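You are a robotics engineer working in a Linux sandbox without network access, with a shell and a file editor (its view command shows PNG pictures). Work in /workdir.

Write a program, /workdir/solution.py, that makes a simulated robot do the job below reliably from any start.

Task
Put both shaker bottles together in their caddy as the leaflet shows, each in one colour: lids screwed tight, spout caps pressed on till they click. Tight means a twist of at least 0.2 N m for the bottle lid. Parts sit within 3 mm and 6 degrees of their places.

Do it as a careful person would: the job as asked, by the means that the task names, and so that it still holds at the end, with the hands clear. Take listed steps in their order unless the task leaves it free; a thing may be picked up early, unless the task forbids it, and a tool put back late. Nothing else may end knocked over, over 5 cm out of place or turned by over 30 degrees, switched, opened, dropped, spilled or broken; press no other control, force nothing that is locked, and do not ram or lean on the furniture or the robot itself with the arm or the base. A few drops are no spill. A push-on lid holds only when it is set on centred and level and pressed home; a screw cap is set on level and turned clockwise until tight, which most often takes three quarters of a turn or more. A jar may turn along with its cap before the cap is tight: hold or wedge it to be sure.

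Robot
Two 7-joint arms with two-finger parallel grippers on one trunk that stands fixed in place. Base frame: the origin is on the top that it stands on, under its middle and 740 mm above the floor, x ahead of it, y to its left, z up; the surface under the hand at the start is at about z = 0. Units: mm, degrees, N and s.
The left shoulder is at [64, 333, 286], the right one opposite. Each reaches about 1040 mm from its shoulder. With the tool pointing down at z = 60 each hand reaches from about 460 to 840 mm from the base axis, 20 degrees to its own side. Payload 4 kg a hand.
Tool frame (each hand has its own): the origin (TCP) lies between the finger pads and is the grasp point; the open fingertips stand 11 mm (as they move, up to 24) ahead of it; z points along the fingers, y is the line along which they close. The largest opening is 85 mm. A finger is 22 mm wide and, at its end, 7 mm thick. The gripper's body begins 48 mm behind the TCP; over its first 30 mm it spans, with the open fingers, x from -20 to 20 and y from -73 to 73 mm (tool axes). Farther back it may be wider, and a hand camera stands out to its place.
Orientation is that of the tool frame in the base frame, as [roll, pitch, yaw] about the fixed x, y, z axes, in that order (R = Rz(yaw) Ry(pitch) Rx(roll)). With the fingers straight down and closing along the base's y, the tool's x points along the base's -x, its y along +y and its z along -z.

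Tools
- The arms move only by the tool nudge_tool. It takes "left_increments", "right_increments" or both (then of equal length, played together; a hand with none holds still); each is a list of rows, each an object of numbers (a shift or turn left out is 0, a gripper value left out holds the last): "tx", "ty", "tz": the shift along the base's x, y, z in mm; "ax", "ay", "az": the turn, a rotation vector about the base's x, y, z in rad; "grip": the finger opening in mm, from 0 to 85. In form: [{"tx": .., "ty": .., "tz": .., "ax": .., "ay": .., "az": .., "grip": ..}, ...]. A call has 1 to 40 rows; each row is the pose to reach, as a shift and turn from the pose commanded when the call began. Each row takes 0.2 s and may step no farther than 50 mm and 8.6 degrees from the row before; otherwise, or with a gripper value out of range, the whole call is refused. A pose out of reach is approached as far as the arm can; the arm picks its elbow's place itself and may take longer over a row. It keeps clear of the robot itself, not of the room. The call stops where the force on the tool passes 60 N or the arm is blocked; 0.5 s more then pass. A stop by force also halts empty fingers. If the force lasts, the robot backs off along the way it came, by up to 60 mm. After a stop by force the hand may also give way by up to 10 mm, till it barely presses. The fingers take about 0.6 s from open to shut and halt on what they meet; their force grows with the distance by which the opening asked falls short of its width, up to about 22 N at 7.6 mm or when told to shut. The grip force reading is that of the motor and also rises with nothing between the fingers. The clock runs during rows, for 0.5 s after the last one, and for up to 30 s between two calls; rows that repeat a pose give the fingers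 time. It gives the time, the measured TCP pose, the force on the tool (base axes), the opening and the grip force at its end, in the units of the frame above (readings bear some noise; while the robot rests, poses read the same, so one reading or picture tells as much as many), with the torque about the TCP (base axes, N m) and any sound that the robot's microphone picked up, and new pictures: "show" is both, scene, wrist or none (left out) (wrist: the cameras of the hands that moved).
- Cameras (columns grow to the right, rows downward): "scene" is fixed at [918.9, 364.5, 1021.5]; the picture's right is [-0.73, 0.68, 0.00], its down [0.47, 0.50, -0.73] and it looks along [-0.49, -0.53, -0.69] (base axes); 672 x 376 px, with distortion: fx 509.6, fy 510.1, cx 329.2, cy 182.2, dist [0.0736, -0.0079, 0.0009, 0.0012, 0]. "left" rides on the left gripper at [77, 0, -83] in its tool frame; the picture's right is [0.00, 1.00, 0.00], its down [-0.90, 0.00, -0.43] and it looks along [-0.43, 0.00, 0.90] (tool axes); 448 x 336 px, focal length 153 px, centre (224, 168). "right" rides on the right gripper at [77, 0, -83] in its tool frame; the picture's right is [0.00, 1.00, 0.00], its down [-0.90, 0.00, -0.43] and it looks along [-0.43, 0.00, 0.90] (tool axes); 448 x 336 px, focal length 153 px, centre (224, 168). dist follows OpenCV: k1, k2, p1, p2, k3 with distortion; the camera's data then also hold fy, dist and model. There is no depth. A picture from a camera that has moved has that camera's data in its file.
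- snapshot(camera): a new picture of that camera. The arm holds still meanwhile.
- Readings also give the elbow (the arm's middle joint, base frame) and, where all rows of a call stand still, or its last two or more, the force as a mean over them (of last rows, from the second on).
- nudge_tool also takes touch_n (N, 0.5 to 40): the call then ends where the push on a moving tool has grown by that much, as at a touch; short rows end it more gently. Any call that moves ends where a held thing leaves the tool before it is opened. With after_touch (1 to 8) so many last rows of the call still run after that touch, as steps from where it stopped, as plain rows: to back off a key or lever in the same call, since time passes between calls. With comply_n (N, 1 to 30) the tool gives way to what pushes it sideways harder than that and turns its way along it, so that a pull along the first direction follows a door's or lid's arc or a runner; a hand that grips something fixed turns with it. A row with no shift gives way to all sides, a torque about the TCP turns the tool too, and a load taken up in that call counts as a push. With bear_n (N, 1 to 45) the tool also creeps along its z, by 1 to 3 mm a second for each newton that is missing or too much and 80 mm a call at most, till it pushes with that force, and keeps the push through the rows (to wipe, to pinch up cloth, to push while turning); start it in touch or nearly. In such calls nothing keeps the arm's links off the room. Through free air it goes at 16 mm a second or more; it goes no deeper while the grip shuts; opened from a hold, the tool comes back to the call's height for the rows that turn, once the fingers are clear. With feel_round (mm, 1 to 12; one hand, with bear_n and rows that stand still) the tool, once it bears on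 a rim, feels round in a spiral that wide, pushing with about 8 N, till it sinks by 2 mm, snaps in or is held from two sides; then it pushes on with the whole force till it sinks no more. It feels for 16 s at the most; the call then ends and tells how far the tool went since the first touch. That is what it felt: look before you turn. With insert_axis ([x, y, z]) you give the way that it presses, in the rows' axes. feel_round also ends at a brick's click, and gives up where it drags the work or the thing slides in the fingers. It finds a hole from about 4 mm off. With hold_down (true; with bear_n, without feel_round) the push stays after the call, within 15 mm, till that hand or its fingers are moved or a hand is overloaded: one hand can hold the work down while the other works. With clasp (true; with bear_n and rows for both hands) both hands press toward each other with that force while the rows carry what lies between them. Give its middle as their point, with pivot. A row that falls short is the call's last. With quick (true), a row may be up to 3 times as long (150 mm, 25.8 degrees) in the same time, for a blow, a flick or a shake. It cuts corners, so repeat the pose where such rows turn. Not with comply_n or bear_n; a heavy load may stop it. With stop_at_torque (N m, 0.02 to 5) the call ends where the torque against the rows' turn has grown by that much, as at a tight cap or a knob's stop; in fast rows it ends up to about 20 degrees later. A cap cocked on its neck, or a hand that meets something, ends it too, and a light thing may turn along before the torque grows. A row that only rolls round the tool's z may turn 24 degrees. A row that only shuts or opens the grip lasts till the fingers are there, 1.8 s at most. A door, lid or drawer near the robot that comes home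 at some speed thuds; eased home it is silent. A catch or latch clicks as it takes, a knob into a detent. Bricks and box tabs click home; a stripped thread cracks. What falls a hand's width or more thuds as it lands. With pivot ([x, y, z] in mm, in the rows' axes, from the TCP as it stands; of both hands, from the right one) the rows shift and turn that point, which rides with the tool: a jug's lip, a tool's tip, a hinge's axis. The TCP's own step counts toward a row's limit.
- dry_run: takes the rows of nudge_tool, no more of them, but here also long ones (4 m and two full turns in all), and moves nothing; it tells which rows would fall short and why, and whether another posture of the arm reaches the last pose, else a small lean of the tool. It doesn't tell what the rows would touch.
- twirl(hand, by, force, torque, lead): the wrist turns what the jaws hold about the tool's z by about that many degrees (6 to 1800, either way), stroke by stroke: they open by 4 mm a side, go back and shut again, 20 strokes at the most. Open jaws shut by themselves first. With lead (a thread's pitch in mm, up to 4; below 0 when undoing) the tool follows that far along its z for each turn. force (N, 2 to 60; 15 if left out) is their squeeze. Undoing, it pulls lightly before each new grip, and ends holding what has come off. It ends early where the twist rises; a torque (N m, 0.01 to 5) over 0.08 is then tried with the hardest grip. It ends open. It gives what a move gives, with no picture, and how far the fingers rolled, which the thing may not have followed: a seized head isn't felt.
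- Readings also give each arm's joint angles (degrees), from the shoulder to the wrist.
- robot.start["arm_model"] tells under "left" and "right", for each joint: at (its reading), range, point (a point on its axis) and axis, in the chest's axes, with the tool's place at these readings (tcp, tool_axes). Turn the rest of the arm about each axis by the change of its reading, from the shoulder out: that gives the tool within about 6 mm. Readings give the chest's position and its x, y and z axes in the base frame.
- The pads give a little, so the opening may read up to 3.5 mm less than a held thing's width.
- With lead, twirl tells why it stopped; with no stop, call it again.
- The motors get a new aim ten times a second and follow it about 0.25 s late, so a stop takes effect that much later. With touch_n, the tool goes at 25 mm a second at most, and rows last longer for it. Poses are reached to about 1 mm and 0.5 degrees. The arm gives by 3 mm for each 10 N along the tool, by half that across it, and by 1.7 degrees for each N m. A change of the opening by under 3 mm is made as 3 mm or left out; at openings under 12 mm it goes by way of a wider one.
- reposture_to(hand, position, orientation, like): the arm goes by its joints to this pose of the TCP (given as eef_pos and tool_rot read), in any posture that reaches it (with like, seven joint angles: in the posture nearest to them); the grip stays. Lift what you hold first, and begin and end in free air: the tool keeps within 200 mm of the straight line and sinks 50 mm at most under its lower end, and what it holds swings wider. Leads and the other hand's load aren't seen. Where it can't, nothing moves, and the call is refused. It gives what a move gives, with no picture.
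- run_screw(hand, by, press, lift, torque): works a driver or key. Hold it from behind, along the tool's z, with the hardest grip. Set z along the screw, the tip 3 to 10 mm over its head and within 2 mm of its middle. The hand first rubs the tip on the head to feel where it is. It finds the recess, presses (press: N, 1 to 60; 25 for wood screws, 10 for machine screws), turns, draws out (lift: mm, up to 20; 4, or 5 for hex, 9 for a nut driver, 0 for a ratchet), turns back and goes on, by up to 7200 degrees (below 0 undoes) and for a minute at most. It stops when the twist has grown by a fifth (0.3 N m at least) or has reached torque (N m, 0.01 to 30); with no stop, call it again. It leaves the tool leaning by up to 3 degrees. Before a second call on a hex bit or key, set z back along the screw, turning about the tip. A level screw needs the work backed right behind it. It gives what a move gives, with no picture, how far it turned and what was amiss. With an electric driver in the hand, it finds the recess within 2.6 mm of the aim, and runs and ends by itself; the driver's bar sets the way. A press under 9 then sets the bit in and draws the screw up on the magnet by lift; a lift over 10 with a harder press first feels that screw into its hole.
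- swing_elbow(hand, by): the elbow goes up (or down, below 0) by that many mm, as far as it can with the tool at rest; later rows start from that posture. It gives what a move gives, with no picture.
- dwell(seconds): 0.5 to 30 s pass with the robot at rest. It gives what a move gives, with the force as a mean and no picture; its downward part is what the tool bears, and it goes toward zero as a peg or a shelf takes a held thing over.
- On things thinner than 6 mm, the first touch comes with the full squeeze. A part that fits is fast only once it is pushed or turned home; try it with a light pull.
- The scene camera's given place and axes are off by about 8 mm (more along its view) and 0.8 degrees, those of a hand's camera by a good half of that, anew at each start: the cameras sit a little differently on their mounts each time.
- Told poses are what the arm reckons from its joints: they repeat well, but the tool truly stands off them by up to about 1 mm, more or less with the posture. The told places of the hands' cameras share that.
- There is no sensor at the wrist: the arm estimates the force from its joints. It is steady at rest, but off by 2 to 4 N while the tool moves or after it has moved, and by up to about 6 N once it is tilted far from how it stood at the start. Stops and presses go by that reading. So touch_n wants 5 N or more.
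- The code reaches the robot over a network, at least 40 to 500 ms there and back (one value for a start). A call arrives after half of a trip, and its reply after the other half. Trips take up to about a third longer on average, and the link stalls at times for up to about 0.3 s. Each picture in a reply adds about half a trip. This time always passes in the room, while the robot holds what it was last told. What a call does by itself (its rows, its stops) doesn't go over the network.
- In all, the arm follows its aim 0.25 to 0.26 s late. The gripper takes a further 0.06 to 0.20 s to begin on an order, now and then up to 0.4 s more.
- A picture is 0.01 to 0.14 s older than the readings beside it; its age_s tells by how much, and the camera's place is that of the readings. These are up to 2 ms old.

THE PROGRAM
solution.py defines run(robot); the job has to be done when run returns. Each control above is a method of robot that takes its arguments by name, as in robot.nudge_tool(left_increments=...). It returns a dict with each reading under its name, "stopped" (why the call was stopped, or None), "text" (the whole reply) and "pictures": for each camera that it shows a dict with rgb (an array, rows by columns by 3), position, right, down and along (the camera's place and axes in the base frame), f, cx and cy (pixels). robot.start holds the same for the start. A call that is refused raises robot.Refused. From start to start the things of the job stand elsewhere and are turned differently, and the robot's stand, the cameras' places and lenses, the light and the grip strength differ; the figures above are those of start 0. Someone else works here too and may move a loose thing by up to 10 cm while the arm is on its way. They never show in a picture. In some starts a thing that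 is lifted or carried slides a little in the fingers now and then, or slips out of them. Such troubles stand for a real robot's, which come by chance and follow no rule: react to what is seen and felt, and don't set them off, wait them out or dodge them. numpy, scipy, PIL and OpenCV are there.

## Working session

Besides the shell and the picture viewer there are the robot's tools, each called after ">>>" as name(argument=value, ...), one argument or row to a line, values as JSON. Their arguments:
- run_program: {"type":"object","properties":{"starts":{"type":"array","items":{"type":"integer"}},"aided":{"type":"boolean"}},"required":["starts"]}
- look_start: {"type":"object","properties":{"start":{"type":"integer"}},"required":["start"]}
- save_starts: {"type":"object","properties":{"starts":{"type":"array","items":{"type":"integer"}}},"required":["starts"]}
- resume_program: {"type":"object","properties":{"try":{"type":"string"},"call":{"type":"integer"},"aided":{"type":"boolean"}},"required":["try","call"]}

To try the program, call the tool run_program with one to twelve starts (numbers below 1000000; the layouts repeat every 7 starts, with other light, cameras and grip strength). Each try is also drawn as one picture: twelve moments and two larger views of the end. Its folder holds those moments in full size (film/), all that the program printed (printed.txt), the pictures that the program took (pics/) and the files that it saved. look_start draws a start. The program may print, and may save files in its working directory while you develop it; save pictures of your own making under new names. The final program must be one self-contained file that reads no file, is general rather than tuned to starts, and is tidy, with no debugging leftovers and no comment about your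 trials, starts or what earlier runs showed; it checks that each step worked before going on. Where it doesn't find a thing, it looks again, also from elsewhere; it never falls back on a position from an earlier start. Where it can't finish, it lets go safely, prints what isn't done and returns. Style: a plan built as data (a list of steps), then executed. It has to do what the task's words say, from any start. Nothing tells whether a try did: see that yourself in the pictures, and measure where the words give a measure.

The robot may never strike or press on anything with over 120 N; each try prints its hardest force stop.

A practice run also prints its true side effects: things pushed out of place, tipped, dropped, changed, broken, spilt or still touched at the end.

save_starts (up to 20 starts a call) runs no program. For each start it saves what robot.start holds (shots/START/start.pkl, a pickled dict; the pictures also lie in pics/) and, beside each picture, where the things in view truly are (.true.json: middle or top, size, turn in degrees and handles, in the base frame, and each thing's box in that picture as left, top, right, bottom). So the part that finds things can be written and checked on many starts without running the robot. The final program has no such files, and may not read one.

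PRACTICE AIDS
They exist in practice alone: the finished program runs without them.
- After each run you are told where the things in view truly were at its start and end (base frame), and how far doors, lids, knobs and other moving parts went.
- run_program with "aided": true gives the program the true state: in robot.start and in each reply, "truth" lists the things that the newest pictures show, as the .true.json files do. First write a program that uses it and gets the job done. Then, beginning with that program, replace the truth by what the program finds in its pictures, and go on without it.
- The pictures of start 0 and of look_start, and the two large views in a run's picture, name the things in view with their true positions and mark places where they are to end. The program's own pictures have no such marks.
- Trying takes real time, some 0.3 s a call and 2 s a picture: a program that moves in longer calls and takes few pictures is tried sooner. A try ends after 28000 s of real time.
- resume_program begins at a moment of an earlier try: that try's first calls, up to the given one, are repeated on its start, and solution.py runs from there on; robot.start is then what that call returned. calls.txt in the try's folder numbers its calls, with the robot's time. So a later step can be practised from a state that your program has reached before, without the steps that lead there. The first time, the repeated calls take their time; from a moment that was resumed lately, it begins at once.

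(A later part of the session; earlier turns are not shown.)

View /workdir/w/a.png

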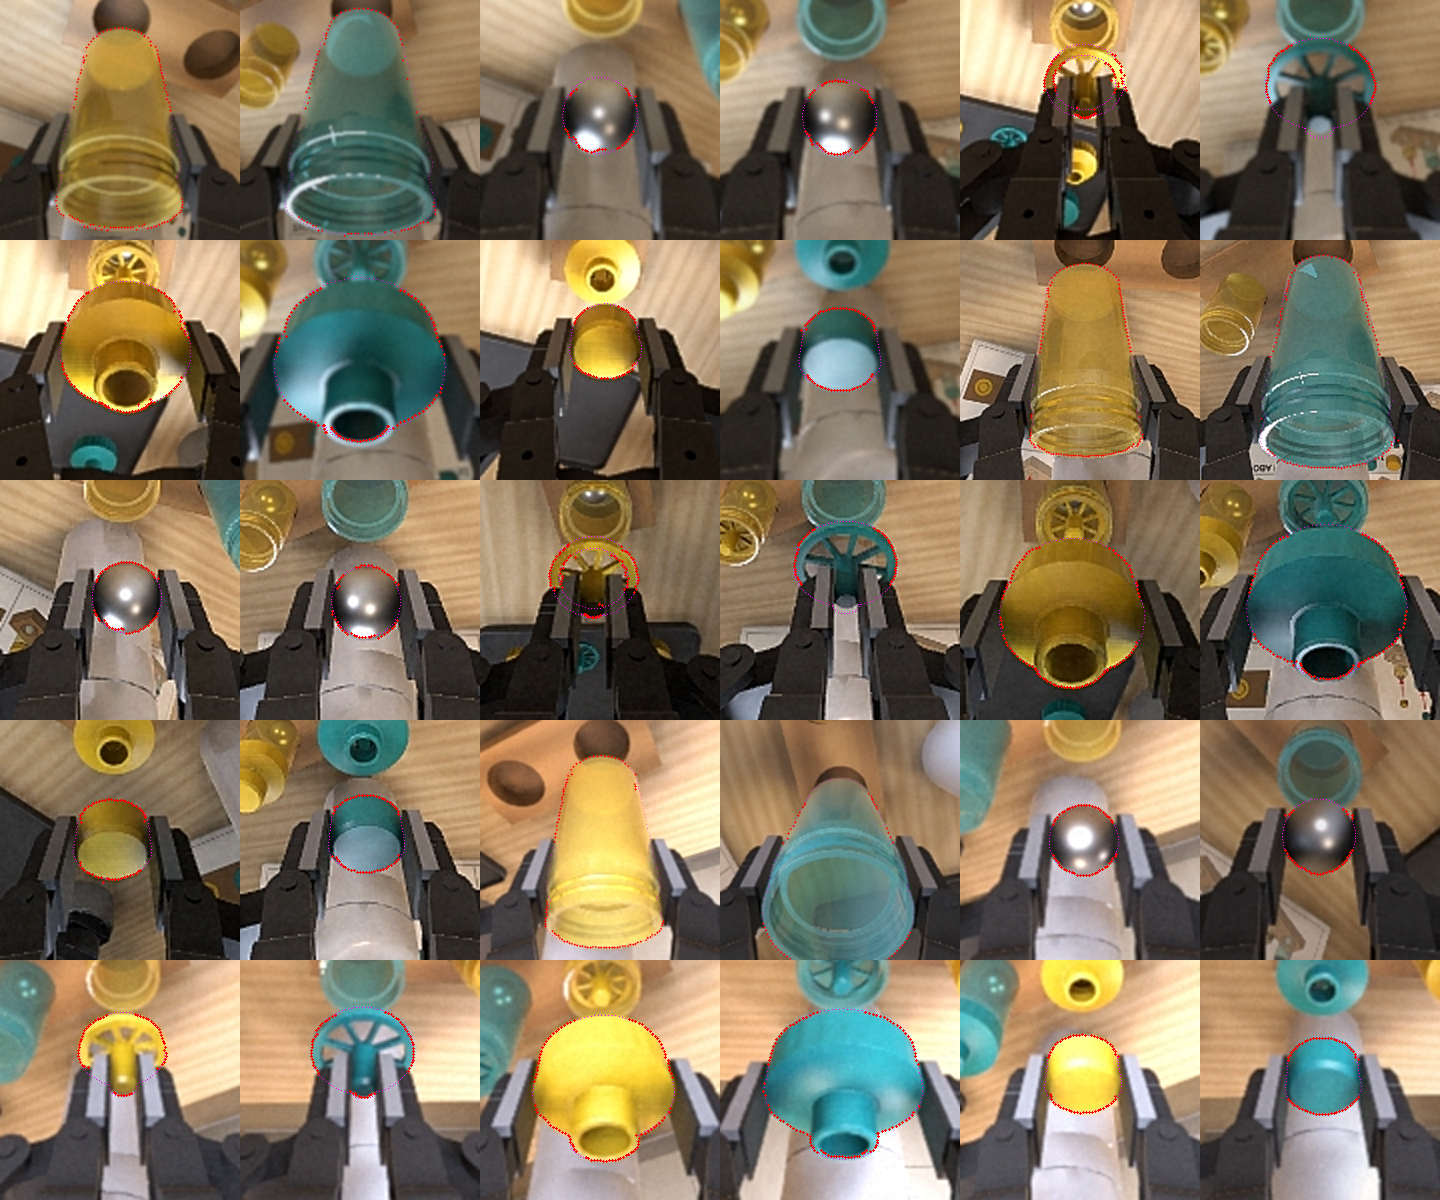

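```bash
cd /workdir && cat mk.sh res.sh && wc -l src/*.py && cat src/a_base.py
```

```text
cd /workdir; cat src/a_base.py src/b_world.py src/${1:-c_stub}.py src/d_motion.py src/e_skills.py src/dev.py > solution.py; python -c "import ast;ast.parse(open('solution.py').read())"
# usage: sh res.sh RUN STEP [eyes]
cd /workdir; sh mk.sh $3; python - $1 $2 <<'PY'
import sys, zlib, base64
d=open('runs/%s/step%02d.bin'%(sys.argv[1],int(sys.argv[2])),'rb').read()
open('solution.py','a').write('\nRESUME = %r\n'%base64.b64encode(zlib.compress(d)))
PY
grep "STEP $2 " runs/$1/log.txt
  196 src/a_base.py
  213 src/b_world.py
  283 src/c_eyes.py
  178 src/c_sight.py
   75 src/c_stub.py
  209 src/d_motion.py
   41 src/dev.py
  294 src/e_skills.py
 1489 total
"""Put two shaker bottles together in their caddy. Lengths in mm, angles in degrees."""
from copy import copy
from dataclasses import dataclass, replace
from functools import lru_cache
from itertools import product

import cv2
import numpy as np
from scipy.spatial import ConvexHull
from scipy.spatial.distance import cdist
from scipy.spatial.transform import Rotation

UP = np.array([0.0, 0.0, 1.0])
SIDES = ("left", "right")


class Trouble(Exception):
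    """A step did not work out; it may be tried again."""


# ---------------------------------------------------------------- geometry

def wrap(angle):
    return (angle + 180) % 360 - 180


def unit(vector):
    return vector / max(np.linalg.norm(vector), 1e-9)


def heading(angle):
    return np.array([np.cos(np.radians(angle)), np.sin(np.radians(angle)), 0.0])


def bearing(vector):
    return np.degrees(np.arctan2(vector[1], vector[0]))


def turn(axis, angle):
    return cv2.Rodrigues(np.radians(angle) * np.asarray(axis, float))[0]


def rotvec(matrix):
    return Rotation.from_matrix(matrix).as_rotvec()


def frame_of(axis):
    """Axes whose third one is the given direction."""
    first = unit(np.cross([0, 1, 0] if abs(axis[1]) < 0.9 else [1, 0, 0], axis))
    return np.c_[first, np.cross(axis, first), axis]


def attitude(yaw, tilt=0.0):
    """Tool axes with level jaws: the camera lies toward yaw, and the wrist leans that way by tilt."""
    return turn(UP, yaw) @ turn([0, 1, 0], tilt) @ np.diag([1.0, -1.0, -1.0])


def yaw_and_tilt(axes):
    yaw = bearing(axes[:, 1]) + 90
    return yaw, np.degrees(np.arctan2(-axes[:, 2] @ heading(yaw), -axes[2, 2]))


def reach_of_tips(opening):
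    """How far the fingertips stand ahead of the TCP."""
    return 24 - 13 * (opening / 85) ** 2.4


@lru_cache(maxsize=None)
def hand_spheres(opening):
    """The hand as rows of (x, y, z, radius) in tool axes."""
    tip, half = reach_of_tips(opening), opening / 2
    finger = [(x, half + 4, tip - back, 4) for x in (-7, 0, 7) for back in (4, 13, 22, 31)]
    for x in (-9, 9):
        finger += [(x, half + 10, tip - 44, 10), (x, half + 22, tip - 48, 10),
                   (x, half / 2 + 40, tip / 2 - 61, 11), (x, 57, -75, 12), (x, half / 2 + 9, tip / 2 - 58, 10)]
    finger += [(0, 22, -68, 20), (-42, 12, -94, 17), (-42, 12, -106, 17), (52, 30, -154, 22)]
    middle = [(0, 0, -68, 20), (83, 0, -95, 22), (55, 0, -105, 15), (52, 0, -154, 22), (0, 0, -270, 48)]
    middle += [(0, 0, z, 42) for z in range(-120, -250, -30)]
    return np.array(finger + [(x, -y, z, r) for x, y, z, r in finger] + middle, float)


def gap(spheres, others):
    """The least distance between two sets of spheres."""
    return (cdist(spheres[:, :3], others[:, :3]) - spheres[:, 3:] - others[:, 3]).min()


class Arm:
    """Kinematics of one arm: a ball shoulder, an elbow and a ball wrist."""

    def __init__(self, start, side):
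        model, chest = start["arm_model"][side], np.array(start["chest axes"], float)
        self.side, self.sign = side, 1 if side == "right" else -1
        self.zero, self.limits = np.array(model["at"]), np.array(model["range"])
        self.points = np.array(model["point"]) @ chest + start["chest position"]
        self.axes = np.array([unit(axis) for axis in np.array(model["axis"]) @ chest])
        self.tcp = np.array(model["tcp"]) @ chest + start["chest position"]
        self.tool = (np.array(model["tool_axes"]) @ chest).T
        self.shoulder = np.r_[self.points[0, :2], self.points[1, 2]]
        chain = np.vstack([self.points[1::2], self.tcp])
        self.upper, self.fore, self.hand = np.linalg.norm(np.diff(chain, axis=0), axis=1)

    def forward(self, joints):
        """The posture that these joint angles give."""
        axes, shift, places = np.eye(3), np.zeros(3), []
        for point, axis, angle in zip(self.points, self.axes, joints - self.zero):
            places.append(axes @ point + shift)
            axes = axes @ turn(axis, angle)
            shift = places[-1] - axes @ point
        along, upper = unit(places[5] - self.shoulder), places[3] - self.shoulder
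        swivel = np.degrees(np.arctan2(upper @ np.cross(UP, along), upper @ (UP - along[2] * along)))
        return Posture(self, axes @ self.tcp + shift, axes @ self.tool, np.array(joints), places[3], swivel)

    def inverse(self, place, axes, swivel=0.0, flip=False):
        """The posture for a tool pose, with the elbow swivelled from its highest place."""
        rough = self.forward(self.ideal(place, axes, swivel, flip))
        joints = self.ideal(2 * place - rough.place, axes, swivel, flip) if rough.slack() > -15 else rough.joints
        return Posture(self, np.array(place, float), axes, joints, rough.elbow, swivel)

    def ideal(self, place, axes, swivel, flip):
        """Joint angles of an arm without the small offsets between its links."""
        line = place - self.hand * axes[:, 2] - self.shoulder
        span, along = np.linalg.norm(line), unit(line)
        bend = np.degrees(np.arccos(np.clip(
            (span ** 2 - self.upper ** 2 - self.fore ** 2) / (2 * self.upper * self.fore), -1, 1)))
        aside = turn(along, -swivel) @ unit(UP - along[2] * along)
        run = np.clip((span ** 2 + self.upper ** 2 - self.fore ** 2) / (2 * span * self.upper), -1, 1)
        upper, hinge = run * along + np.sqrt(1 - run ** 2) * aside, np.cross(aside, along)
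        frame = np.c_[np.cross(hinge, upper), hinge, upper]
        wrist = (frame @ turn([0, 1, 0], bend)).T @ axes * [-1, -1, 1]
        joints = np.r_[self.euler(frame), bend, self.euler(wrist)]
        if abs(joints[2]) > 90:
            joints[:3] = wrap(joints[0] + 180), -joints[1], wrap(joints[2] + 180)
        if flip:
            joints[4:] = wrap(joints[4] + 180), -joints[5], wrap(joints[6] + 180)
        joints[::2] *= self.sign * np.array([1, -1, -1, -1])
        return joints

    @staticmethod
    def euler(m):
        return np.degrees([np.arctan2(m[1, 2], m[0, 2]), np.arccos(np.clip(m[2, 2], -1, 1)),
                           np.arctan2(m[2, 1], -m[2, 0])])

    def column(self):
        return np.array([[*self.shoulder[:2], height, 50] for height in range(25, 300, 50)])

    def outward(self, place):
        return bearing(place - self.shoulder)


@dataclass
class Posture:
    arm: Arm
    place: np.ndarray
    axes: np.ndarray
    joints: np.ndarray
    elbow: np.ndarray
    swivel: float

    def shifted(self, shift):
        return self.arm.inverse(self.place + shift, self.axes, self.swivel, self.joints[5] < 0)

    def slack(self):
        """Degrees left to the nearest joint limit, or to a stretched elbow or wrist."""
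        low, high = self.arm.limits.T
        return min((self.joints - low).min(), (high - self.joints).min(),
                   self.joints[3] - 20, abs(self.joints[5]) - 15)

    def hand(self, opening):
        spheres = hand_spheres(round(opening)).copy()
        spheres[:, :3] = spheres[:, :3] @ self.axes.T + self.place
        return spheres

    def links(self):
        wrist = self.place - self.arm.hand * self.axes[:, 2]
        line = np.vstack([np.linspace(wrist, self.elbow, 7), np.linspace(self.elbow, self.arm.shoulder, 9)[1:]])
        return np.c_[line, [54] + [48] * 5 + [70] * 9]


def apart(first, second):
    """The least distance between two arms, each given as the spheres of its hand and of its links."""
    return min(gap(np.vstack(first), second[0]), gap(first[0], second[1]), gap(first[1], second[1]) - 30)


def block(middle, top, radius=0.0, half=(0.0, 0.0), yaw=0.0):
    """An upright box with rounded corners that stands on the table."""
    return np.r_[middle[:2], heading(yaw)[:2], half, radius, top]


def clearance(spheres, blocks):
    """The least distance from spheres to the blocks."""
    x, y, cos, sin, length, width, radius, top = blocks.T
    dx, dy = spheres[:, :1] - x, spheres[:, 1:2] - y
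    a, b = abs(dx * cos + dy * sin) - length, abs(dy * cos - dx * sin) - width
    side = np.hypot(a.clip(0), b.clip(0)) + np.maximum(a, b).clip(None, 0) - radius
    over = spheres[:, 2:3] - top
    return (np.hypot(side.clip(0), over.clip(0)) + np.maximum(side, over).clip(None, 0) - spheres[:, 3:]).min()
```

```bash
cd /workdir && cat src/b_world.py
```

```text
# ---------------------------------------------------------------- the things

CADDY_HALF, CADDY_TOP, WELL_FLOOR = (95.0, 45.0), 34.0, 10.0
TRAY_FLOOR, TRAY_RIM = 4.0, 15.0
BOTTLE_RADIUS = {"yellow": 25.5, "teal": 29.0}
BOTTLE_HEIGHT = {"yellow": 96.0, "teal": 116.0}
WELL_OFFSET = {"yellow": 50.0, "teal": -50.0}
ENTRY_DEPTH = {"bottle": CADDY_TOP - WELL_FLOOR, "ball": 3.0, "grid": 14.0, "lid": 6.0, "cap": 8.0}
BOTTLE_FLOOR, LID_TRAVEL = 5.0, 6.0
TRAY_HALVES = {"bottle tray": (95.0, 120.0), "lid tray": (95.0, 135.0)}
RING = np.array([heading(angle) for angle in np.arange(0, 360, 7.5)])


def profile(kind, colour):
    """A part as convex sections, each a list of (radius, height above the foot)."""
    r, h = BOTTLE_RADIUS[colour], BOTTLE_HEIGHT[colour]
    return {
        "bottle": [[(r - 2, 0), (r - 0.3, 3), (r - 0.3, h - 15), (r - 3, h - 13)], [(r - 3, h - 13), (r - 2.7, h)]],
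        "ball": [[(14 * np.sin(a), 14 - 14 * np.cos(a)) for a in np.linspace(0, np.pi, 17)]],
        "grid": [[(r - 6, 0), (r - 6, 4.7)], [(5.5, 4), (5.5, 25)]],
        "lid": [[(r + 1, 0), (r + 1, 17), (11, 22)], [(11.5, 22), (11.5, 35)]],
        "cap": [[(15, 0), (15, 14), (13, 16)]],
    }[kind]


def rings(kind, colour):
    """The round openings that show from above, each as (radius, height above the foot)."""
    r, h = BOTTLE_RADIUS[colour], BOTTLE_HEIGHT[colour]
    return {"bottle": [(r - 8, h - ENTRY_DEPTH["grid"])], "grid": [(r - 10, 4.0)], "lid": [(8.2, 35.0)]}.get(kind, [])


def lathe(section):
    return np.vstack([radius * RING + height * UP for radius, height in section])


def slab(half, top, corner=0.0):
    """The corners of a box that stands on the table, rounded as seen from above."""
    rim = np.sign(RING + 1e-6)[:, :2] * (np.array(half) - corner) + corner * RING[:, :2]
    return np.vstack([np.c_[rim, np.full(len(rim), height)] for height in (4, top)])


class Thing:
    """A rigid thing: convex pieces and flat hollows in its own axes, and where it stands."""
    colour, tone, hollows, height, buried = None, "grey", (), 0.0, -1.0
    fitted = disturbed = plain = False

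    def __init__(self, name):
        self.name, self.foot, self.frame = name, None, np.eye(3)

    def __str__(self):
        return self.name

    def placed(self, points):
        return points @ self.frame.T + self.foot

    @property
    def axis(self):
        return self.frame[:, 2]

    @property
    def yaw(self):
        return bearing(self.frame[:, 0])

    @property
    def top(self):
        return self.foot + self.height * self.axis

    @property
    def middle(self):
        return self.foot + self.height / 2 * self.axis


class Part(Thing):
    def __init__(self, kind, colour):
        super().__init__(f"ball for the {colour} bottle" if kind == "ball" else f"{colour} {kind}")
        self.kind, self.colour, self.tone = kind, colour, colour
        self.sections = [np.array(section, float) for section in profile(kind, colour)]
        self.pieces = [lathe(section) for section in self.sections]
        self.hollows = [lathe([ring]) for ring in rings(kind, colour)]
        self.radius, self.height = np.vstack(self.sections).max(axis=0)
        self.width = 2 * (self.sections[-1][0, 0] if kind == "grid" else self.radius)

    @property
    def upright(self):
        return self.axis[2] > 0.97

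    @property
    def plain(self):
        """Whether its colour does not set it off from what lies behind it."""
        return self.kind == "ball" or self.fitted and self.kind in ("grid", "cap")

    def rests(self):
        """The ways it can lie on a level floor, as (tilt, height of its middle)."""
        half = np.vstack(self.sections) - [0, self.height / 2]
        hull = ConvexHull(np.vstack([half, half * [-1, 1]]))
        return [(np.degrees(np.arctan2(abs(out), -up)), -offset) for ends, (out, up, offset) in zip(hull.simplices, hull.equations)
                if out > -0.01 and np.linalg.norm(np.subtract(*hull.points[ends])) > 12]

    def blocks(self):
        if self.upright:
            return [block(self.foot, self.foot[2] + top, radius)
                    for radius, top in (section.max(axis=0) for section in self.sections)]
        lean = np.linalg.norm(self.axis[:2])
        top = max(self.foot[2], self.top[2]) + self.radius * lean
        if lean < 0.7:
            return [block(self.middle, top, self.radius)]
        return [block(self.middle, top, 0, (self.height / 2, self.radius), bearing(self.axis))]


class Caddy(Thing):
    kind, tone, half, height = "caddy", "dark", CADDY_HALF, CADDY_TOP
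    pieces = [slab(CADDY_HALF, CADDY_TOP)]
    hollows = [lathe([(radius + 1, CADDY_TOP)]) + WELL_OFFSET[colour] * heading(0) for colour, radius in BOTTLE_RADIUS.items()]

    def well(self, colour):
        return self.placed(np.array([WELL_OFFSET[colour], 0, WELL_FLOOR]))

    def blocks(self):
        return [block(self.foot, self.height, 0, self.half, self.yaw)]


class Tray(Thing):
    kind, height = "tray", TRAY_RIM

    def __init__(self, name, half):
        super().__init__(name)
        self.half, self.pieces = np.array(half), [slab(half, TRAY_RIM, 18)]

    def holds(self, place, margin=0.0):
        return self.foot is not None and (abs((place - self.foot) @ self.frame)[:2] < self.half - margin).all()

    def blocks(self):
        (length, width), (along, across, _) = self.half - 3, self.frame.T
        return [block(self.foot + sign * offset, TRAY_RIM, 3, half, self.yaw) for sign in (-1, 1)
                for offset, half in ((length * along, (0, width)), (width * across, (length, 0)))]


class Fingertips(Thing):
    """The ends of the wide-open fingers, in tool axes."""
    kind, buried = "fingertips", 1.0
    pieces = [np.array([(x * width, side * y, z) for x in (-1, 1) for y in (42.6, 49.9)
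                        for width, z in ((10.3, 0), (10.3, 8.5), (8.5, 10.7))]) for side in (-1, 1)]

    def __init__(self, posture):
        super().__init__(self.kind)
        self.foot, self.frame = posture.place, posture.axes


def rectangle(middle, half, yaw):
    return np.array([middle[:2] + (a * half[0] * heading(yaw) + b * half[1] * heading(yaw + 90))[:2]
                     for a, b in ((1, 1), (-1, 1), (-1, -1), (1, -1))])


class World:
    """What is known of the table top, and how near the arms come to it."""

    def __init__(self, arms):
        self.parts = {(kind, colour): Part(kind, colour)
                      for kind in ("bottle", "ball", "grid", "lid", "cap") for colour in BOTTLE_RADIUS}
        self.caddy, self.trays = Caddy("caddy"), [Tray(*item) for item in TRAY_HALVES.items()]
        self.columns = {side: block(arm.shoulder, arm.shoulder[2] + 45, 56) for side, arm in arms.items()}
        self.mast = [block((10, 0), 115, 65), block((-20, 0), 900, 35)]

    def things(self):
        """All things whose place is known."""
        return [thing for thing in (self.caddy, *self.trays, *self.parts.values()) if thing.foot is not None]

    def stack(self, colour):
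        """The bottle of this colour with what has been fitted to it."""
        return [part for part in self.parts.values() if part.colour == colour and part.fitted]

    def support(self, part):
        """The thing that the part goes into or onto."""
        return self.caddy if part.kind == "bottle" else self.parts["lid" if part.kind == "cap" else "bottle", part.colour]

    def seat(self, part):
        """Where the part's foot belongs when the hand lets it go."""
        if part.kind == "bottle":
            return self.caddy.well(part.colour)
        return self.support(part).top - ENTRY_DEPTH[part.kind] * UP

    def set_in(self, part):
        """Note that the part has been let go at its seat."""
        part.foot, part.frame, part.fitted, part.disturbed = self.seat(part), np.eye(3), True, False
        if part.kind == "bottle":
            part.buried = ENTRY_DEPTH["bottle"] + 2
        elif part.kind == "ball":
            part.foot[2] = WELL_FLOOR + BOTTLE_FLOOR
        elif part.kind == "grid":
            self.support(part).hollows = [ring + (part.foot[2] - WELL_FLOOR) * UP for ring in part.hollows]

    def floor(self, place):
        return TRAY_FLOOR if any(tray.holds(place) for tray in self.trays) else 0.0

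    def room(self, without=()):
        """A function that gives the least distance from spheres to anything but these parts."""
        blocks = [*self.mast, *self.columns.values()]
        floors = [block((0, 0), 0, 0, (3000, 3000))]
        floors += [block(tray.foot, TRAY_FLOOR, 0, tray.half, tray.yaw) for tray in self.trays if tray.foot is not None]
        corners = [rectangle(thing.middle, getattr(thing, "half", (70, 70)), thing.yaw) for thing in self.things()]
        blocks += [item for thing in self.things() if thing not in without for item in thing.blocks()]
        blocks, floors = np.array(blocks), np.array(floors)
        edges = ConvexHull(np.vstack(corners)).equations if corners else np.array([[0, 0, 1e3]])

        def distance(spheres):
            # Beyond the work area other things may stand, such as the leaflet: keep above a slope there.
            beyond = (spheres[:, :2] @ edges[:, :2].T + edges[:, 2]).max(axis=1)
            slope = np.maximum(spheres[:, 2] - 270, (spheres[:, 2] - 2 * (beyond - 60)) / np.sqrt(5))
            floor = clearance(spheres, floors) + 3
            return min(clearance(spheres, blocks), floor, (slope - spheres[:, 3]).min())
        return distance
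```

```bash
cd /workdir && cat src/c_sight.py
```

```text
# ---------------------------------------------------------------- fitting outlines to pictures

def sample(image, pixels):
    pixels = np.asarray(pixels, np.float32)
    grid = pixels.reshape(len(pixels), -1, 2)
    values = cv2.remap(image, grid, None, cv2.INTER_LINEAR, borderMode=cv2.BORDER_REPLICATE)
    return values.reshape(pixels.shape[:-1] + image.shape[2:])


def ramp(values, low, high):
    return np.clip((values - low) / (high - low), 0, 1)


class View:
    """A picture of a hand's camera; error is that camera's offset, turn and zoom from what is told of it."""

    def __init__(self, picture, error, posture, spheres):
        self.picture, self.error, self.posture = picture, error, posture
        self.axes = np.c_[picture["right"], picture["down"], picture["along"]]
        self.centre, self.focal = np.array([picture["cx"], picture["cy"]]) - 0.5, picture["f"]
        self.rgb = cv2.GaussianBlur(picture["rgb"].astype(np.float32), (0, 0), 0.6)
        red, green, blue = np.log(self.rgb + 12).transpose(2, 0, 1)
        # Wood, shadows and the colour of the light all lie along one warm-to-cool line; the parts lie off it.
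        off = green - blue - 1.6 * (red - green) - 0.25 * ramp(self.rgb[..., 0], 235, 255)
        vivid = (off - np.median(off) - 0.1).clip(0) / 0.22
        self.tones = {"yellow": vivid * ramp(red - green, -0.02, 0.06), "teal": vivid * ramp(red - blue, 0.5, 0.35),
                      "dark": -green, "grey": blue - red - green}
        self.robot_depth = np.full(red.shape, 1e4, np.float32)
        for *centre, radius in sorted(spheres, key=lambda sphere: -self.distance(sphere[:3])):
            if (centre - self.eye) @ self.axes[:, 2] > radius + 10:
                rim = centre + radius * RING[::4] @ frame_of(unit(centre - self.eye)).T
                self.fill(self.robot_depth, self.project(rim), self.distance(centre) - radius)

    @property
    def eye(self):
        return self.picture["position"] + self.axes @ self.error[:3]

    def distance(self, points):
        return np.linalg.norm(points - self.eye, axis=-1)

    def robot(self, distance):
        """The pixels in which the robot is nearer than this."""
        return np.uint8(self.robot_depth < distance)

    def project(self, points, error=None):
        error = self.error if error is None else error
        local = ((points - self.picture["position"]) @ self.axes - error[:3]) @ turn(error[3:6], 1)
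        return self.centre + self.focal * (1 + error[6] / 100) * local[..., :2] / local[..., 2:].clip(5)

    def on_level(self, pixel, height):
        """The point at this height that the pixel shows."""
        ray = self.axes @ turn(self.error[3:6], 1) @ np.r_[(pixel - self.centre) / self.focal, 1]
        return self.eye + ray * (height - self.eye[2]) / min(ray[2], -1e-3)

    @staticmethod
    def fill(mask, pixels, value=1):
        corners = cv2.convexHull((8 * pixels.clip(-2000, 2000)).astype(np.int32))
        cv2.fillConvexPoly(mask, corners, value, shift=3)

    def silhouette(self, things):
        mask = self.robot(0)
        for thing in things:
            for piece in thing.pieces:
                self.fill(mask, self.project(thing.placed(piece)))
        return mask

    def hue(self, thing, cover):
        """How well the thing's colour fills its outline without reaching beyond it, from 0 to 1."""
        own = self.silhouette([thing])
        within, around = own > cover, cv2.dilate(own, np.ones((9, 9))) > cv2.dilate(own, np.ones((3, 3))) | cover
        if not (thing.colour and within.any() and around.any()) or thing.plain and thing.fitted:
            return 1.0
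        if thing.kind == "ball":
            return ramp((self.tones["yellow"] + self.tones["teal"]).clip(0, 1)[within].mean(), 0.7, 0.3)
        tone = self.tones[thing.colour].clip(0, 1)
        return ramp(tone[within].mean() - tone[around].mean(), 0.2, 0.6)

    def inside(self, pixels, margin=3):
        return ((pixels > margin) & (pixels < np.array(self.robot_depth.shape[::-1]) - 1 - margin)).all(axis=-1)

    def outline(self, thing, cover):
        """The visible outline: points in the thing's axes, normals in the picture, which lie on hollows, and its share."""
        facing = not thing.colour or unit(self.eye - thing.top) @ thing.axis > 0.8
        own, found, total = self.silhouette([thing]), [], 0
        for piece, hollow in [(piece, False) for piece in thing.pieces] + [(ring, True) for ring in thing.hollows if facing]:
            pixels = self.project(thing.placed(piece))
            loop = cv2.convexHull(pixels.astype(np.float32), returnPoints=False).ravel()
            sides = pixels[np.roll(loop, -1)] - pixels[loop]
            lengths = np.linalg.norm(sides, axis=1) + 1e-9
            run = np.r_[0, np.cumsum(lengths)]
            marks = np.linspace(0, run[-1], int(min(run[-1] / 1.5, 120)) + 1, endpoint=False)
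            side = np.searchsorted(run, marks, "right") - 1
            share = ((marks - run[side]) / lengths[side])[:, None]
            points = (1 - share) * piece[loop[side]] + share * piece[np.roll(loop, -1)[side]]
            normals = sides[side, ::-1] * [1, -1] / lengths[side, None]
            beside = self.project(thing.placed(points)) + 2 * normals
            outer = (hollow | ~self.inside(beside) | (sample(own, beside) == 0)) & (points[:, 2] > thing.buried)
            free = outer & self.inside(beside) & (sample(cover, beside) == 0)
            found.append((points[free], normals[free], np.full(free.sum(), hollow)))
            total += outer.sum()
        points, normals, hollow = map(np.concatenate, zip(*found))
        return points, normals, hollow, len(points) / max(total, 1)

    def edges(self, thing, cover, reach):
        """Look for the thing's outline within reach pixels of where it is thought to be."""
        points, normals, hollow, share = self.outline(thing, cover)
        if len(points) < 8:
            return Edges(self, thing, points[:0], normals[:0], normals[:0], 1, 0.0)
        pixels, steps = self.project(thing.placed(points)), np.arange(-2 * reach - 4, 2 * reach + 5) / 2
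        across = pixels[:, None] + steps[:, None] * normals[:, None]
        colours = sample(self.rgb, across)
        change = np.linalg.norm(colours[:, 2:] - colours[:, :-2], axis=2)
        tone = sample(self.tones[thing.tone], across).clip(None, 1 if thing.kind == "bottle" else 4)
        strength = np.where(hollow[:, None] | thing.plain,
                            ramp(change / (colours[:, 1:-1].mean(axis=2) + 20), 0.04, 0.22),
                            ramp(tone[:, :-2] - tone[:, 2:], 0.03, 0.4 if thing.colour else 0.15))
        steps, rows = steps[1:-1], np.arange(len(points))
        shifts = np.mgrid[-reach:reach + 0.1:0.5, -reach:reach + 0.1:0.5].reshape(2, -1)
        shifts = shifts[:, np.hypot(*shifts) <= reach]
        support = cv2.blur(strength, (3, 1))[rows[:, None], np.rint(2 * (normals @ shifts - steps[0])).astype(int)]
        expected = normals @ shifts[:, np.argmax(support.mean(axis=0) - 0.002 * np.hypot(*shifts))]
        likely = cv2.blur(strength, (3, 1)) * np.sqrt(change) * np.exp(-(steps - expected[:, None]) ** 2 / 4.5)
        peaks = (change[:, 1:-1] >= change[:, :-2]) & (change[:, 1:-1] > change[:, 2:])
        best = np.argmax(likely[:, 1:-1] * peaks, axis=1) + 1
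        before, at, after = (change[rows, best + offset] for offset in (-1, 0, 1))
        found = steps[best] + 0.25 * (after - before) / np.maximum(2 * at - before - after, 1e-3)
        good = peaks[rows, best - 1] & (likely[rows, best] > 0.5)
        return Edges(self, thing, points[good], normals[good], (pixels + found[:, None] * normals)[good],
                     len(points), share)


@dataclass
class Edges:
    """Outline points of a thing, and where one picture shows them."""
    view: View
    thing: Thing
    points: np.ndarray
    normals: np.ndarray
    pixels: np.ndarray
    sought: int
    share: float

    def misses(self, pose=None, error=None):
        foot, frame = pose or (self.thing.foot, self.thing.frame)
        return ((self.view.project(self.points @ frame.T + foot, error) - self.pixels) * self.normals).sum(axis=1)

    @property
    def quality(self):
        """The share of the outline that the picture shows where it should be."""
        return np.exp(-(self.misses() / 1.2) ** 2).sum() / self.sought


def moved(thing, change):
    """The thing's pose after a shift and a turn about its middle."""
    spin = turn(change[3:], 1)
    return thing.middle + change[:3] + spin @ (thing.foot - thing.middle), spin @ thing.frame


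def solve(misses, size):
    """The change that best removes the misses; each unknown is likely within 1, and stray edges count for little."""
    start, change = misses(np.zeros(size)), np.zeros(size)
    slopes = np.array([100 * (misses(step) - start) for step in np.eye(size) / 100])
    for scale in (3, 2, 1, 0.7, 0.5, 0.5, 0.5):
        weighted = slopes / (1 + ((start + change @ slopes) / scale) ** 2)
        change = np.linalg.solve(weighted @ slopes.T + np.eye(size), -weighted @ start)
    return change


def fit(view, thing, cover, freedom, reach):
    """Move the thing onto its outline; freedom holds the likely changes of its pose, one a row."""
    origin = copy(thing)
    for span in (reach, 2, 1):
        edges = view.edges(thing, cover, span)
        change = solve(lambda x: edges.misses(moved(origin, x @ freedom)), len(freedom))
        thing.foot, thing.frame = moved(origin, change @ freedom)
    return edges
```

```bash
cd /workdir && cat src/c_eyes.py
```

```text
# ---------------------------------------------------------------- finding things

MAP = np.moveaxis(np.mgrid[-350:750:3.0, -1100:1100:3.0, 0:1][..., 0], 0, -1)
CAMERA_ERROR = np.array([2, 2, 3, 0.15, 0.15, 0.15, 0.1])
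SEEN = 0.33


def peaks(scores, spacing, count):
    """The indices of the highest local peaks."""
    found = np.argwhere((scores >= cv2.dilate(scores, np.ones((spacing, spacing)))) & (scores > 0))
    return found[np.argsort(-scores[tuple(found.T)])[:count]]


def posed(thing, middle, frame):
    """A copy of the thing, posed with its middle here."""
    guess = copy(thing)
    guess.frame, guess.foot = frame, middle - thing.height / 2 * frame[:, 2]
    return guess


def holder_guesses(view, thing):
    """Where the rims of a tray or of the caddy match the edges on a map of the table."""
    level = MAP + thing.height * UP
    pixels = view.project(level)
    seen = view.inside(pixels) & (sample(view.robot_depth, pixels) > view.distance(level))
    slopes = np.gradient(cv2.GaussianBlur(sample(view.tones["dark"], pixels), (0, 0), 1.5))
    slopes = [slope * seen / (np.hypot(*slopes) + 0.03) for slope in slopes]
    yaws, scores = range(0, 180, 5), []
    for yaw in yaws:
        shape = np.zeros((121, 121), np.float32)
        for index, piece in enumerate([*thing.pieces, *thing.hollows]):
            view.fill(shape, (piece @ turn(UP, yaw).T)[:, 1::-1] / 3 + 60, 3 if index else 1)
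        rims = np.gradient(cv2.GaussianBlur(shape, (0, 0), 1))
        scores.append(sum(cv2.filter2D(slope, -1, rim) for slope, rim in zip(slopes, rims)))
    for spot in map(tuple, peaks(np.max(scores, axis=0), 15, 3)):
        yaw = yaws[np.argmax([score[spot] for score in scores])]
        for flip in (0, 180) if thing.hollows else (0,):
            yield posed(thing, MAP[spot] + thing.height / 2 * UP, turn(UP, yaw + flip))


def ball_guesses(view, ball, world, cover):
    """Where small bright spots without colour show."""
    white = view.rgb.min(axis=2)
    glints = np.max([cv2.GaussianBlur(white, (0, 0), size) - cv2.GaussianBlur(white, (0, 0), 3 * size)
                     for size in (1.5, 3)], axis=0)
    for pixel in peaks(glints * (cover == 0), 9, 25)[:, ::-1]:
        middle = view.on_level(pixel, world.floor(view.on_level(pixel, ball.radius)) + ball.radius)
        if view.distance(middle) < 600:
            yield posed(ball, middle, np.eye(3))


def part_guesses(view, part, world, cover):
    """Poses in which the part fills a patch of its colour; one that was dropped may lie any way up."""
    def filling(patch, centre, tilt, height, yaw):
        level, aim = world.floor(view.on_level(centre, height)) + height, centre
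        for _ in range(3):
            guess = posed(part, view.on_level(aim, level), turn(UP, yaw) @ turn([0, 1, 0], tilt))
            shown = np.uint8(view.silhouette([guess]) > cover)
            aim = aim + (centre - centroid(shown) if shown.any() else 0)
        return (shown & patch).sum() / (shown | patch).sum(), guess

    patches = cv2.morphologyEx(np.uint8(view.tones[part.colour] > 0.5), cv2.MORPH_CLOSE, np.ones((3, 3))) > cover
    for contour in cv2.findContours(np.uint8(patches), cv2.RETR_EXTERNAL, cv2.CHAIN_APPROX_SIMPLE)[0]:
        patch = np.uint8(cv2.drawContours(0 * cover, [contour], 0, 1, -1) > cover)
        for tilt, height in part.rests() if patch.sum() > 35 else ():
            if tilt == 0 or part.disturbed:
                fills = [filling(patch, centroid(patch), tilt, height, yaw) for yaw in range(0, 360, 15 if tilt % 180 else 360)]
                yield from (guess for share, guess in sorted(fills, key=lambda item: -item[0])[:4] if share > 0.55)


def centroid(mask):
    moments = cv2.moments(mask, True)
    return np.array([moments["m10"], moments["m01"]]) / moments["m00"]


def freedom(thing, shift):
    """How a thing that rests on something may have moved, by about so many millimetres."""
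    rows = np.diag([shift, shift, 0, 0, 0, shift / 2])
    if not thing.colour:
        return rows[[0, 1, 5]]
    if abs(thing.axis[2]) > 0.999 and not thing.disturbed or thing.kind == "ball":
        return rows[:2]
    return np.vstack([rows[:2], np.r_[UP, 0, 0, 0], np.c_[np.zeros((3, 3)), np.diag([1.5, 1.5, 8])]])


class Eyes:
    """Finds the things with the hands' cameras and keeps the world up to date."""

    def __init__(self, cell):
        self.cell, self.world = cell, cell.world
        self.errors = {side: np.zeros(7) for side in SIDES}

    def view(self, hand):
        picture = self.cell.robot.snapshot(camera=hand.side)["pictures"][hand.side]
        spheres = [np.vstack([item.posture.hand(item.opening), item.posture.links()[1:], item.arm.column()]) for item in self.cell.hands]
        return View(picture, self.errors[hand.side], hand.posture, np.vstack(spheres))

    def cover(self, view, thing):
        """The pixels in which the thing's outline can't be made out."""
        def hides(part):
            if part.kind == "ball" or part.plain and part.kind == "grid" or part.name == thing.name:
                return False
            if thing.plain and thing.fitted and part.colour == thing.colour:
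                return False
            return not thing.colour or part.colour == thing.colour or view.distance(part.middle) < view.distance(thing.middle)
        parts = [part for part in self.world.things() if part.colour and hides(part)]
        return view.robot(view.distance(thing.middle)) | view.silhouette(parts)

    def match(self, view, thing, shift, rows=None):
        """Fit the thing to the picture; returns how well it shows there, and how much of it can."""
        cover, reach = self.cover(view, thing), np.clip(1.5 * shift * view.focal / view.distance(thing.middle), 2, 16)
        edges = fit(view, thing, cover, freedom(thing, shift) if rows is None else rows, int(reach))
        return edges.quality * view.hue(thing, cover), edges.share

    def guesses(self, view, thing, sought):
        if not thing.colour:
            return holder_guesses(view, thing)
        known = [part for part in self.world.things() if part.colour and part not in sought]
        cover = view.robot(view.eye[2]) | view.silhouette(known)
        return (ball_guesses if thing.kind == "ball" else part_guesses)(view, thing, self.world, cover)

    def likelihood(self, thing, guess):
        """Parts start out on the trays, and things stay near to where they were."""
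        if thing.foot is not None:
            return 1 - 0.5 * ramp(np.linalg.norm((guess.foot - thing.foot)[:2]), 120, 400)
        return 1.0 if not thing.colour or self.world.floor(guess.middle) else 0.5

    def find(self, things, views):
        """Place those of the things that the pictures agree on; returns the others."""
        rated, missing = [], list(things)
        for thing, view in product(things, views):
            for guess in self.guesses(view, thing, things):
                quality, share = self.match(view, guess, 8)
                if quality > SEEN and share > 0.5:
                    others = [self.match(other, copy(guess), 8) for other in views if other is not view]
                    qualities, shares = np.array([(quality, share), *others]).T
                    score = qualities @ shares ** 2 / (shares @ shares + 0.2)
                    rated.append((score * self.likelihood(thing, guess), thing, guess))
        self.rated = rated = sorted(rated, key=lambda item: -item[0])
        for score, thing, guess in rated:
            rivals = [other for other in self.world.things() if other not in missing and bool(other.colour) == bool(thing.colour)]
            spacing = min([np.linalg.norm(other.middle - guess.middle) for other in rivals], default=np.inf)
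            if thing in missing and score > SEEN and spacing > (25 if thing.colour else 110):
                note("found", thing, round(score, 2), guess.foot, guess.axis)
                thing.foot, thing.frame = guess.foot, guess.frame
                missing.remove(thing)
        return missing

    def calibrate(self, side, views):
        """Find the camera's true place on the hand from its fingertips and from near views of the same things."""
        def poses(x):
            changes = x[7:].reshape(-1, 3) @ np.diag([10, 10, 0, 0, 0, 1])[[0, 1, 5]]
            return [moved(thing, change) for (thing, _), change in zip(groups, changes)]

        def misses(x):
            seen = [edges.misses(pose, x[:7] * CAMERA_ERROR) * (0.3 if thing.kind == "bottle" else 1)
                    for pose, (thing, found) in zip(poses(x), groups) for edges in found]
            return np.concatenate(seen + 3 * [edges.misses(None, x[:7] * CAMERA_ERROR) for edges in tips])

        for reach in (10, 2, 1):
            tips = [fit(view, Fingertips(view.posture), view.robot(0), reach * np.eye(6)[:3], reach + 1) for view in views]
            tips = [replace(edges, thing=Fingertips(edges.view.posture)) for edges in tips if edges.quality > 0.6]
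            groups = []
            for thing in self.world.things():
                near = [view for view in views if view.distance(thing.middle) < 400 and not thing.plain]
                found = [fit(view, copy(thing), self.cover(view, thing), freedom(thing, reach), reach) for view in near]
                if found := [edges for edges in found if edges.quality > 0.5 and edges.share > 0.5]:
                    groups.append((thing, found))
            if not (tips or groups):
                raise Trouble(f"the {side} camera shows nothing to go by")
            change = solve(misses, 7 + 3 * len(groups))
            self.errors[side][:] = change[:7] * CAMERA_ERROR
            for (thing, _), pose in zip(groups, poses(change)):
                thing.foot, thing.frame = pose
        note("calibrated", side, self.errors[side].round(2).tolist(), len(tips), len(groups), np.median(abs(misses(change))).round(2))

    def views_of(self, hand, spot, height, rolls):
        """Pictures from above the spot, as far as the hand gets there."""
        for roll in rolls:
            yaw = hand.arm.outward(spot) + roll
            goal = hand.arm.inverse(np.r_[spot[:2], height] - 25 * heading(yaw), attitude(yaw))
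            if goal.slack() > 3 and hand.room(85, self.cell.rest(self.cell.other(hand)))(goal) > 15:
                self.cell.use(hand).travel(goal)
                yield self.view(hand)

    def views_round(self, hand):
        """Pictures from high up, before and beside the arm."""
        for yaw in (-65, 0, 65):
            self.cell.use(hand).travel(hand.arm.inverse(np.r_[hand.arm.shoulder[:2], 330] + 350 * heading(yaw), attitude(yaw)))
            yield self.view(hand)

    def survey(self):
        """Find all things, and calibrate both cameras on them."""
        world, views = self.world, []
        parts = list(world.parts.values())
        groups = [world.trays, [world.caddy], [part for part in parts if not part.plain], [part for part in parts if part.plain]]
        for hand in self.cell.hands:
            hand.rise(max(340 - hand.place[2], 1))
            hand.grip(85)
        for hand in self.cell.hands[::-1]:
            if any(groups):
                views += self.views_round(hand)
                groups = [self.find(group, views) for group in groups]
        for hand in self.cell.hands:
            spots = [thing.middle for thing in world.things() if not thing.colour]
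            near = [view for spot in spots for view in self.views_of(hand, spot, 170, (-60, 60, 0))]
            self.calibrate(hand.side, near or [self.view(hand)])
            groups = [self.find(group, near) for group in groups]
        if any(groups):
            raise Trouble("not found: " + ", ".join(str(thing) for group in groups for thing in group))

    def search(self, thing):
        """Look for a thing that is not where it was, first from nearby and then from all round."""
        hands = sorted(self.cell.hands, key=lambda hand: np.linalg.norm(hand.place - thing.middle))
        tours = [self.views_of(hand, thing.middle, 240, (-45, 45)) for hand in hands] + list(map(self.views_round, hands))
        for hand in hands:
            hand.grip(85)
        for views in map(list, tours):
            for view in views:
                self.review(view, [thing])
            if not self.find([thing], views):
                return True
        return False

    def review(self, view, apart_from):
        """Find anew the loose things that the picture should show well and does not."""
        moved_away = []
        for thing in self.world.things():
            loaded = thing is self.world.caddy and any(map(self.world.stack, BOTTLE_RADIUS))
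            if not (thing in apart_from or thing.fitted or loaded) and view.distance(thing.middle) < 330:
                guess = copy(thing)
                quality, share = self.match(view, guess, 5)
                if share > 0.8 and quality < (0.2 if thing.plain else SEEN):
                    note("doubt", thing, round(quality, 2), round(share, 2))
                    moved_away.append(thing)
                elif share > 0.8 and np.linalg.norm(guess.foot - thing.foot) > 4:
                    thing.foot, thing.frame = guess.foot, guess.frame
        self.find(moved_away, [view])

    def look(self, hand, thing):
        """Take a picture, and measure the thing and what the hand holds; tells whether the thing shows."""
        view = self.view(hand)
        held = [self.measure_load(hand, view)] if hand.load else []
        guess = copy(thing)
        quality, share = self.match(view, guess, 4)
        note("look", thing, round(quality, 2), round(share, 2), guess.foot - thing.foot)
        self.review(view, [thing, *held])
        if quality < (0.25 if thing.plain else SEEN):
            return not thing.fitted and not self.find([thing], [view])
        if not thing.fitted:
            thing.foot, thing.frame = guess.foot, guess.frame
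        elif not thing.plain:
            shift = guess.foot - thing.foot
            for part in self.world.stack(thing.colour):
                part.foot = part.foot + shift
        return True

    def measure_load(self, hand, view):
        """See how the held part lies in the fingers; it may have slid down or swung."""
        part, foot, axis = hand.load
        part.foot, part.frame = hand.place + hand.axes @ foot, frame_of(hand.axes @ axis)
        across, jaws = unit(np.cross(hand.axes[:, 1], UP)), hand.axes[:, 1]
        fits = []
        for slide, swing in ((0.4, 0.3), (5, 3)):
            rows = np.array([np.r_[across, 0, 0, 0], np.r_[0.7 * jaws, 0, 0, 0], np.r_[slide * UP, 0, 0, 0], np.r_[0, 0, 0, swing * jaws]])
            for drop in (0, 8) if slide > 1 else (0,):
                guess = posed(part, part.middle - drop * UP, part.frame)
                fits.append((self.match(view, guess, slide + 2, rows)[0], guess))
        note("load", part, [(round(q, 2), (hand.axes.T @ (g.foot - part.foot)).round(1).tolist(), round(np.degrees(np.cross(part.axis, g.axis) @ jaws), 1)) for q, g in fits])
        quality, guess = max([(fits[0][0] + 0.05, fits[0][1]), *fits[1:]], key=lambda item: item[0])
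        if quality > SEEN:
            part.foot, part.frame = guess.foot, guess.frame
            hand.load = part, hand.axes.T @ (part.foot - hand.place), hand.axes.T @ part.axis
        return part

    def height(self, hand, part):
        """The height of the part's foot as this hand's camera sees it from the side, or None."""
        guess = copy(part)
        quality, share = self.match(self.view(hand), guess, 4, np.diag([1.5, 1.5, 4, 0, 0, 0])[:3])
        note("height", round(quality, 2), round(share, 2), guess.foot.round(2).tolist())
        return guess.foot[2] if quality > SEEN else None
```

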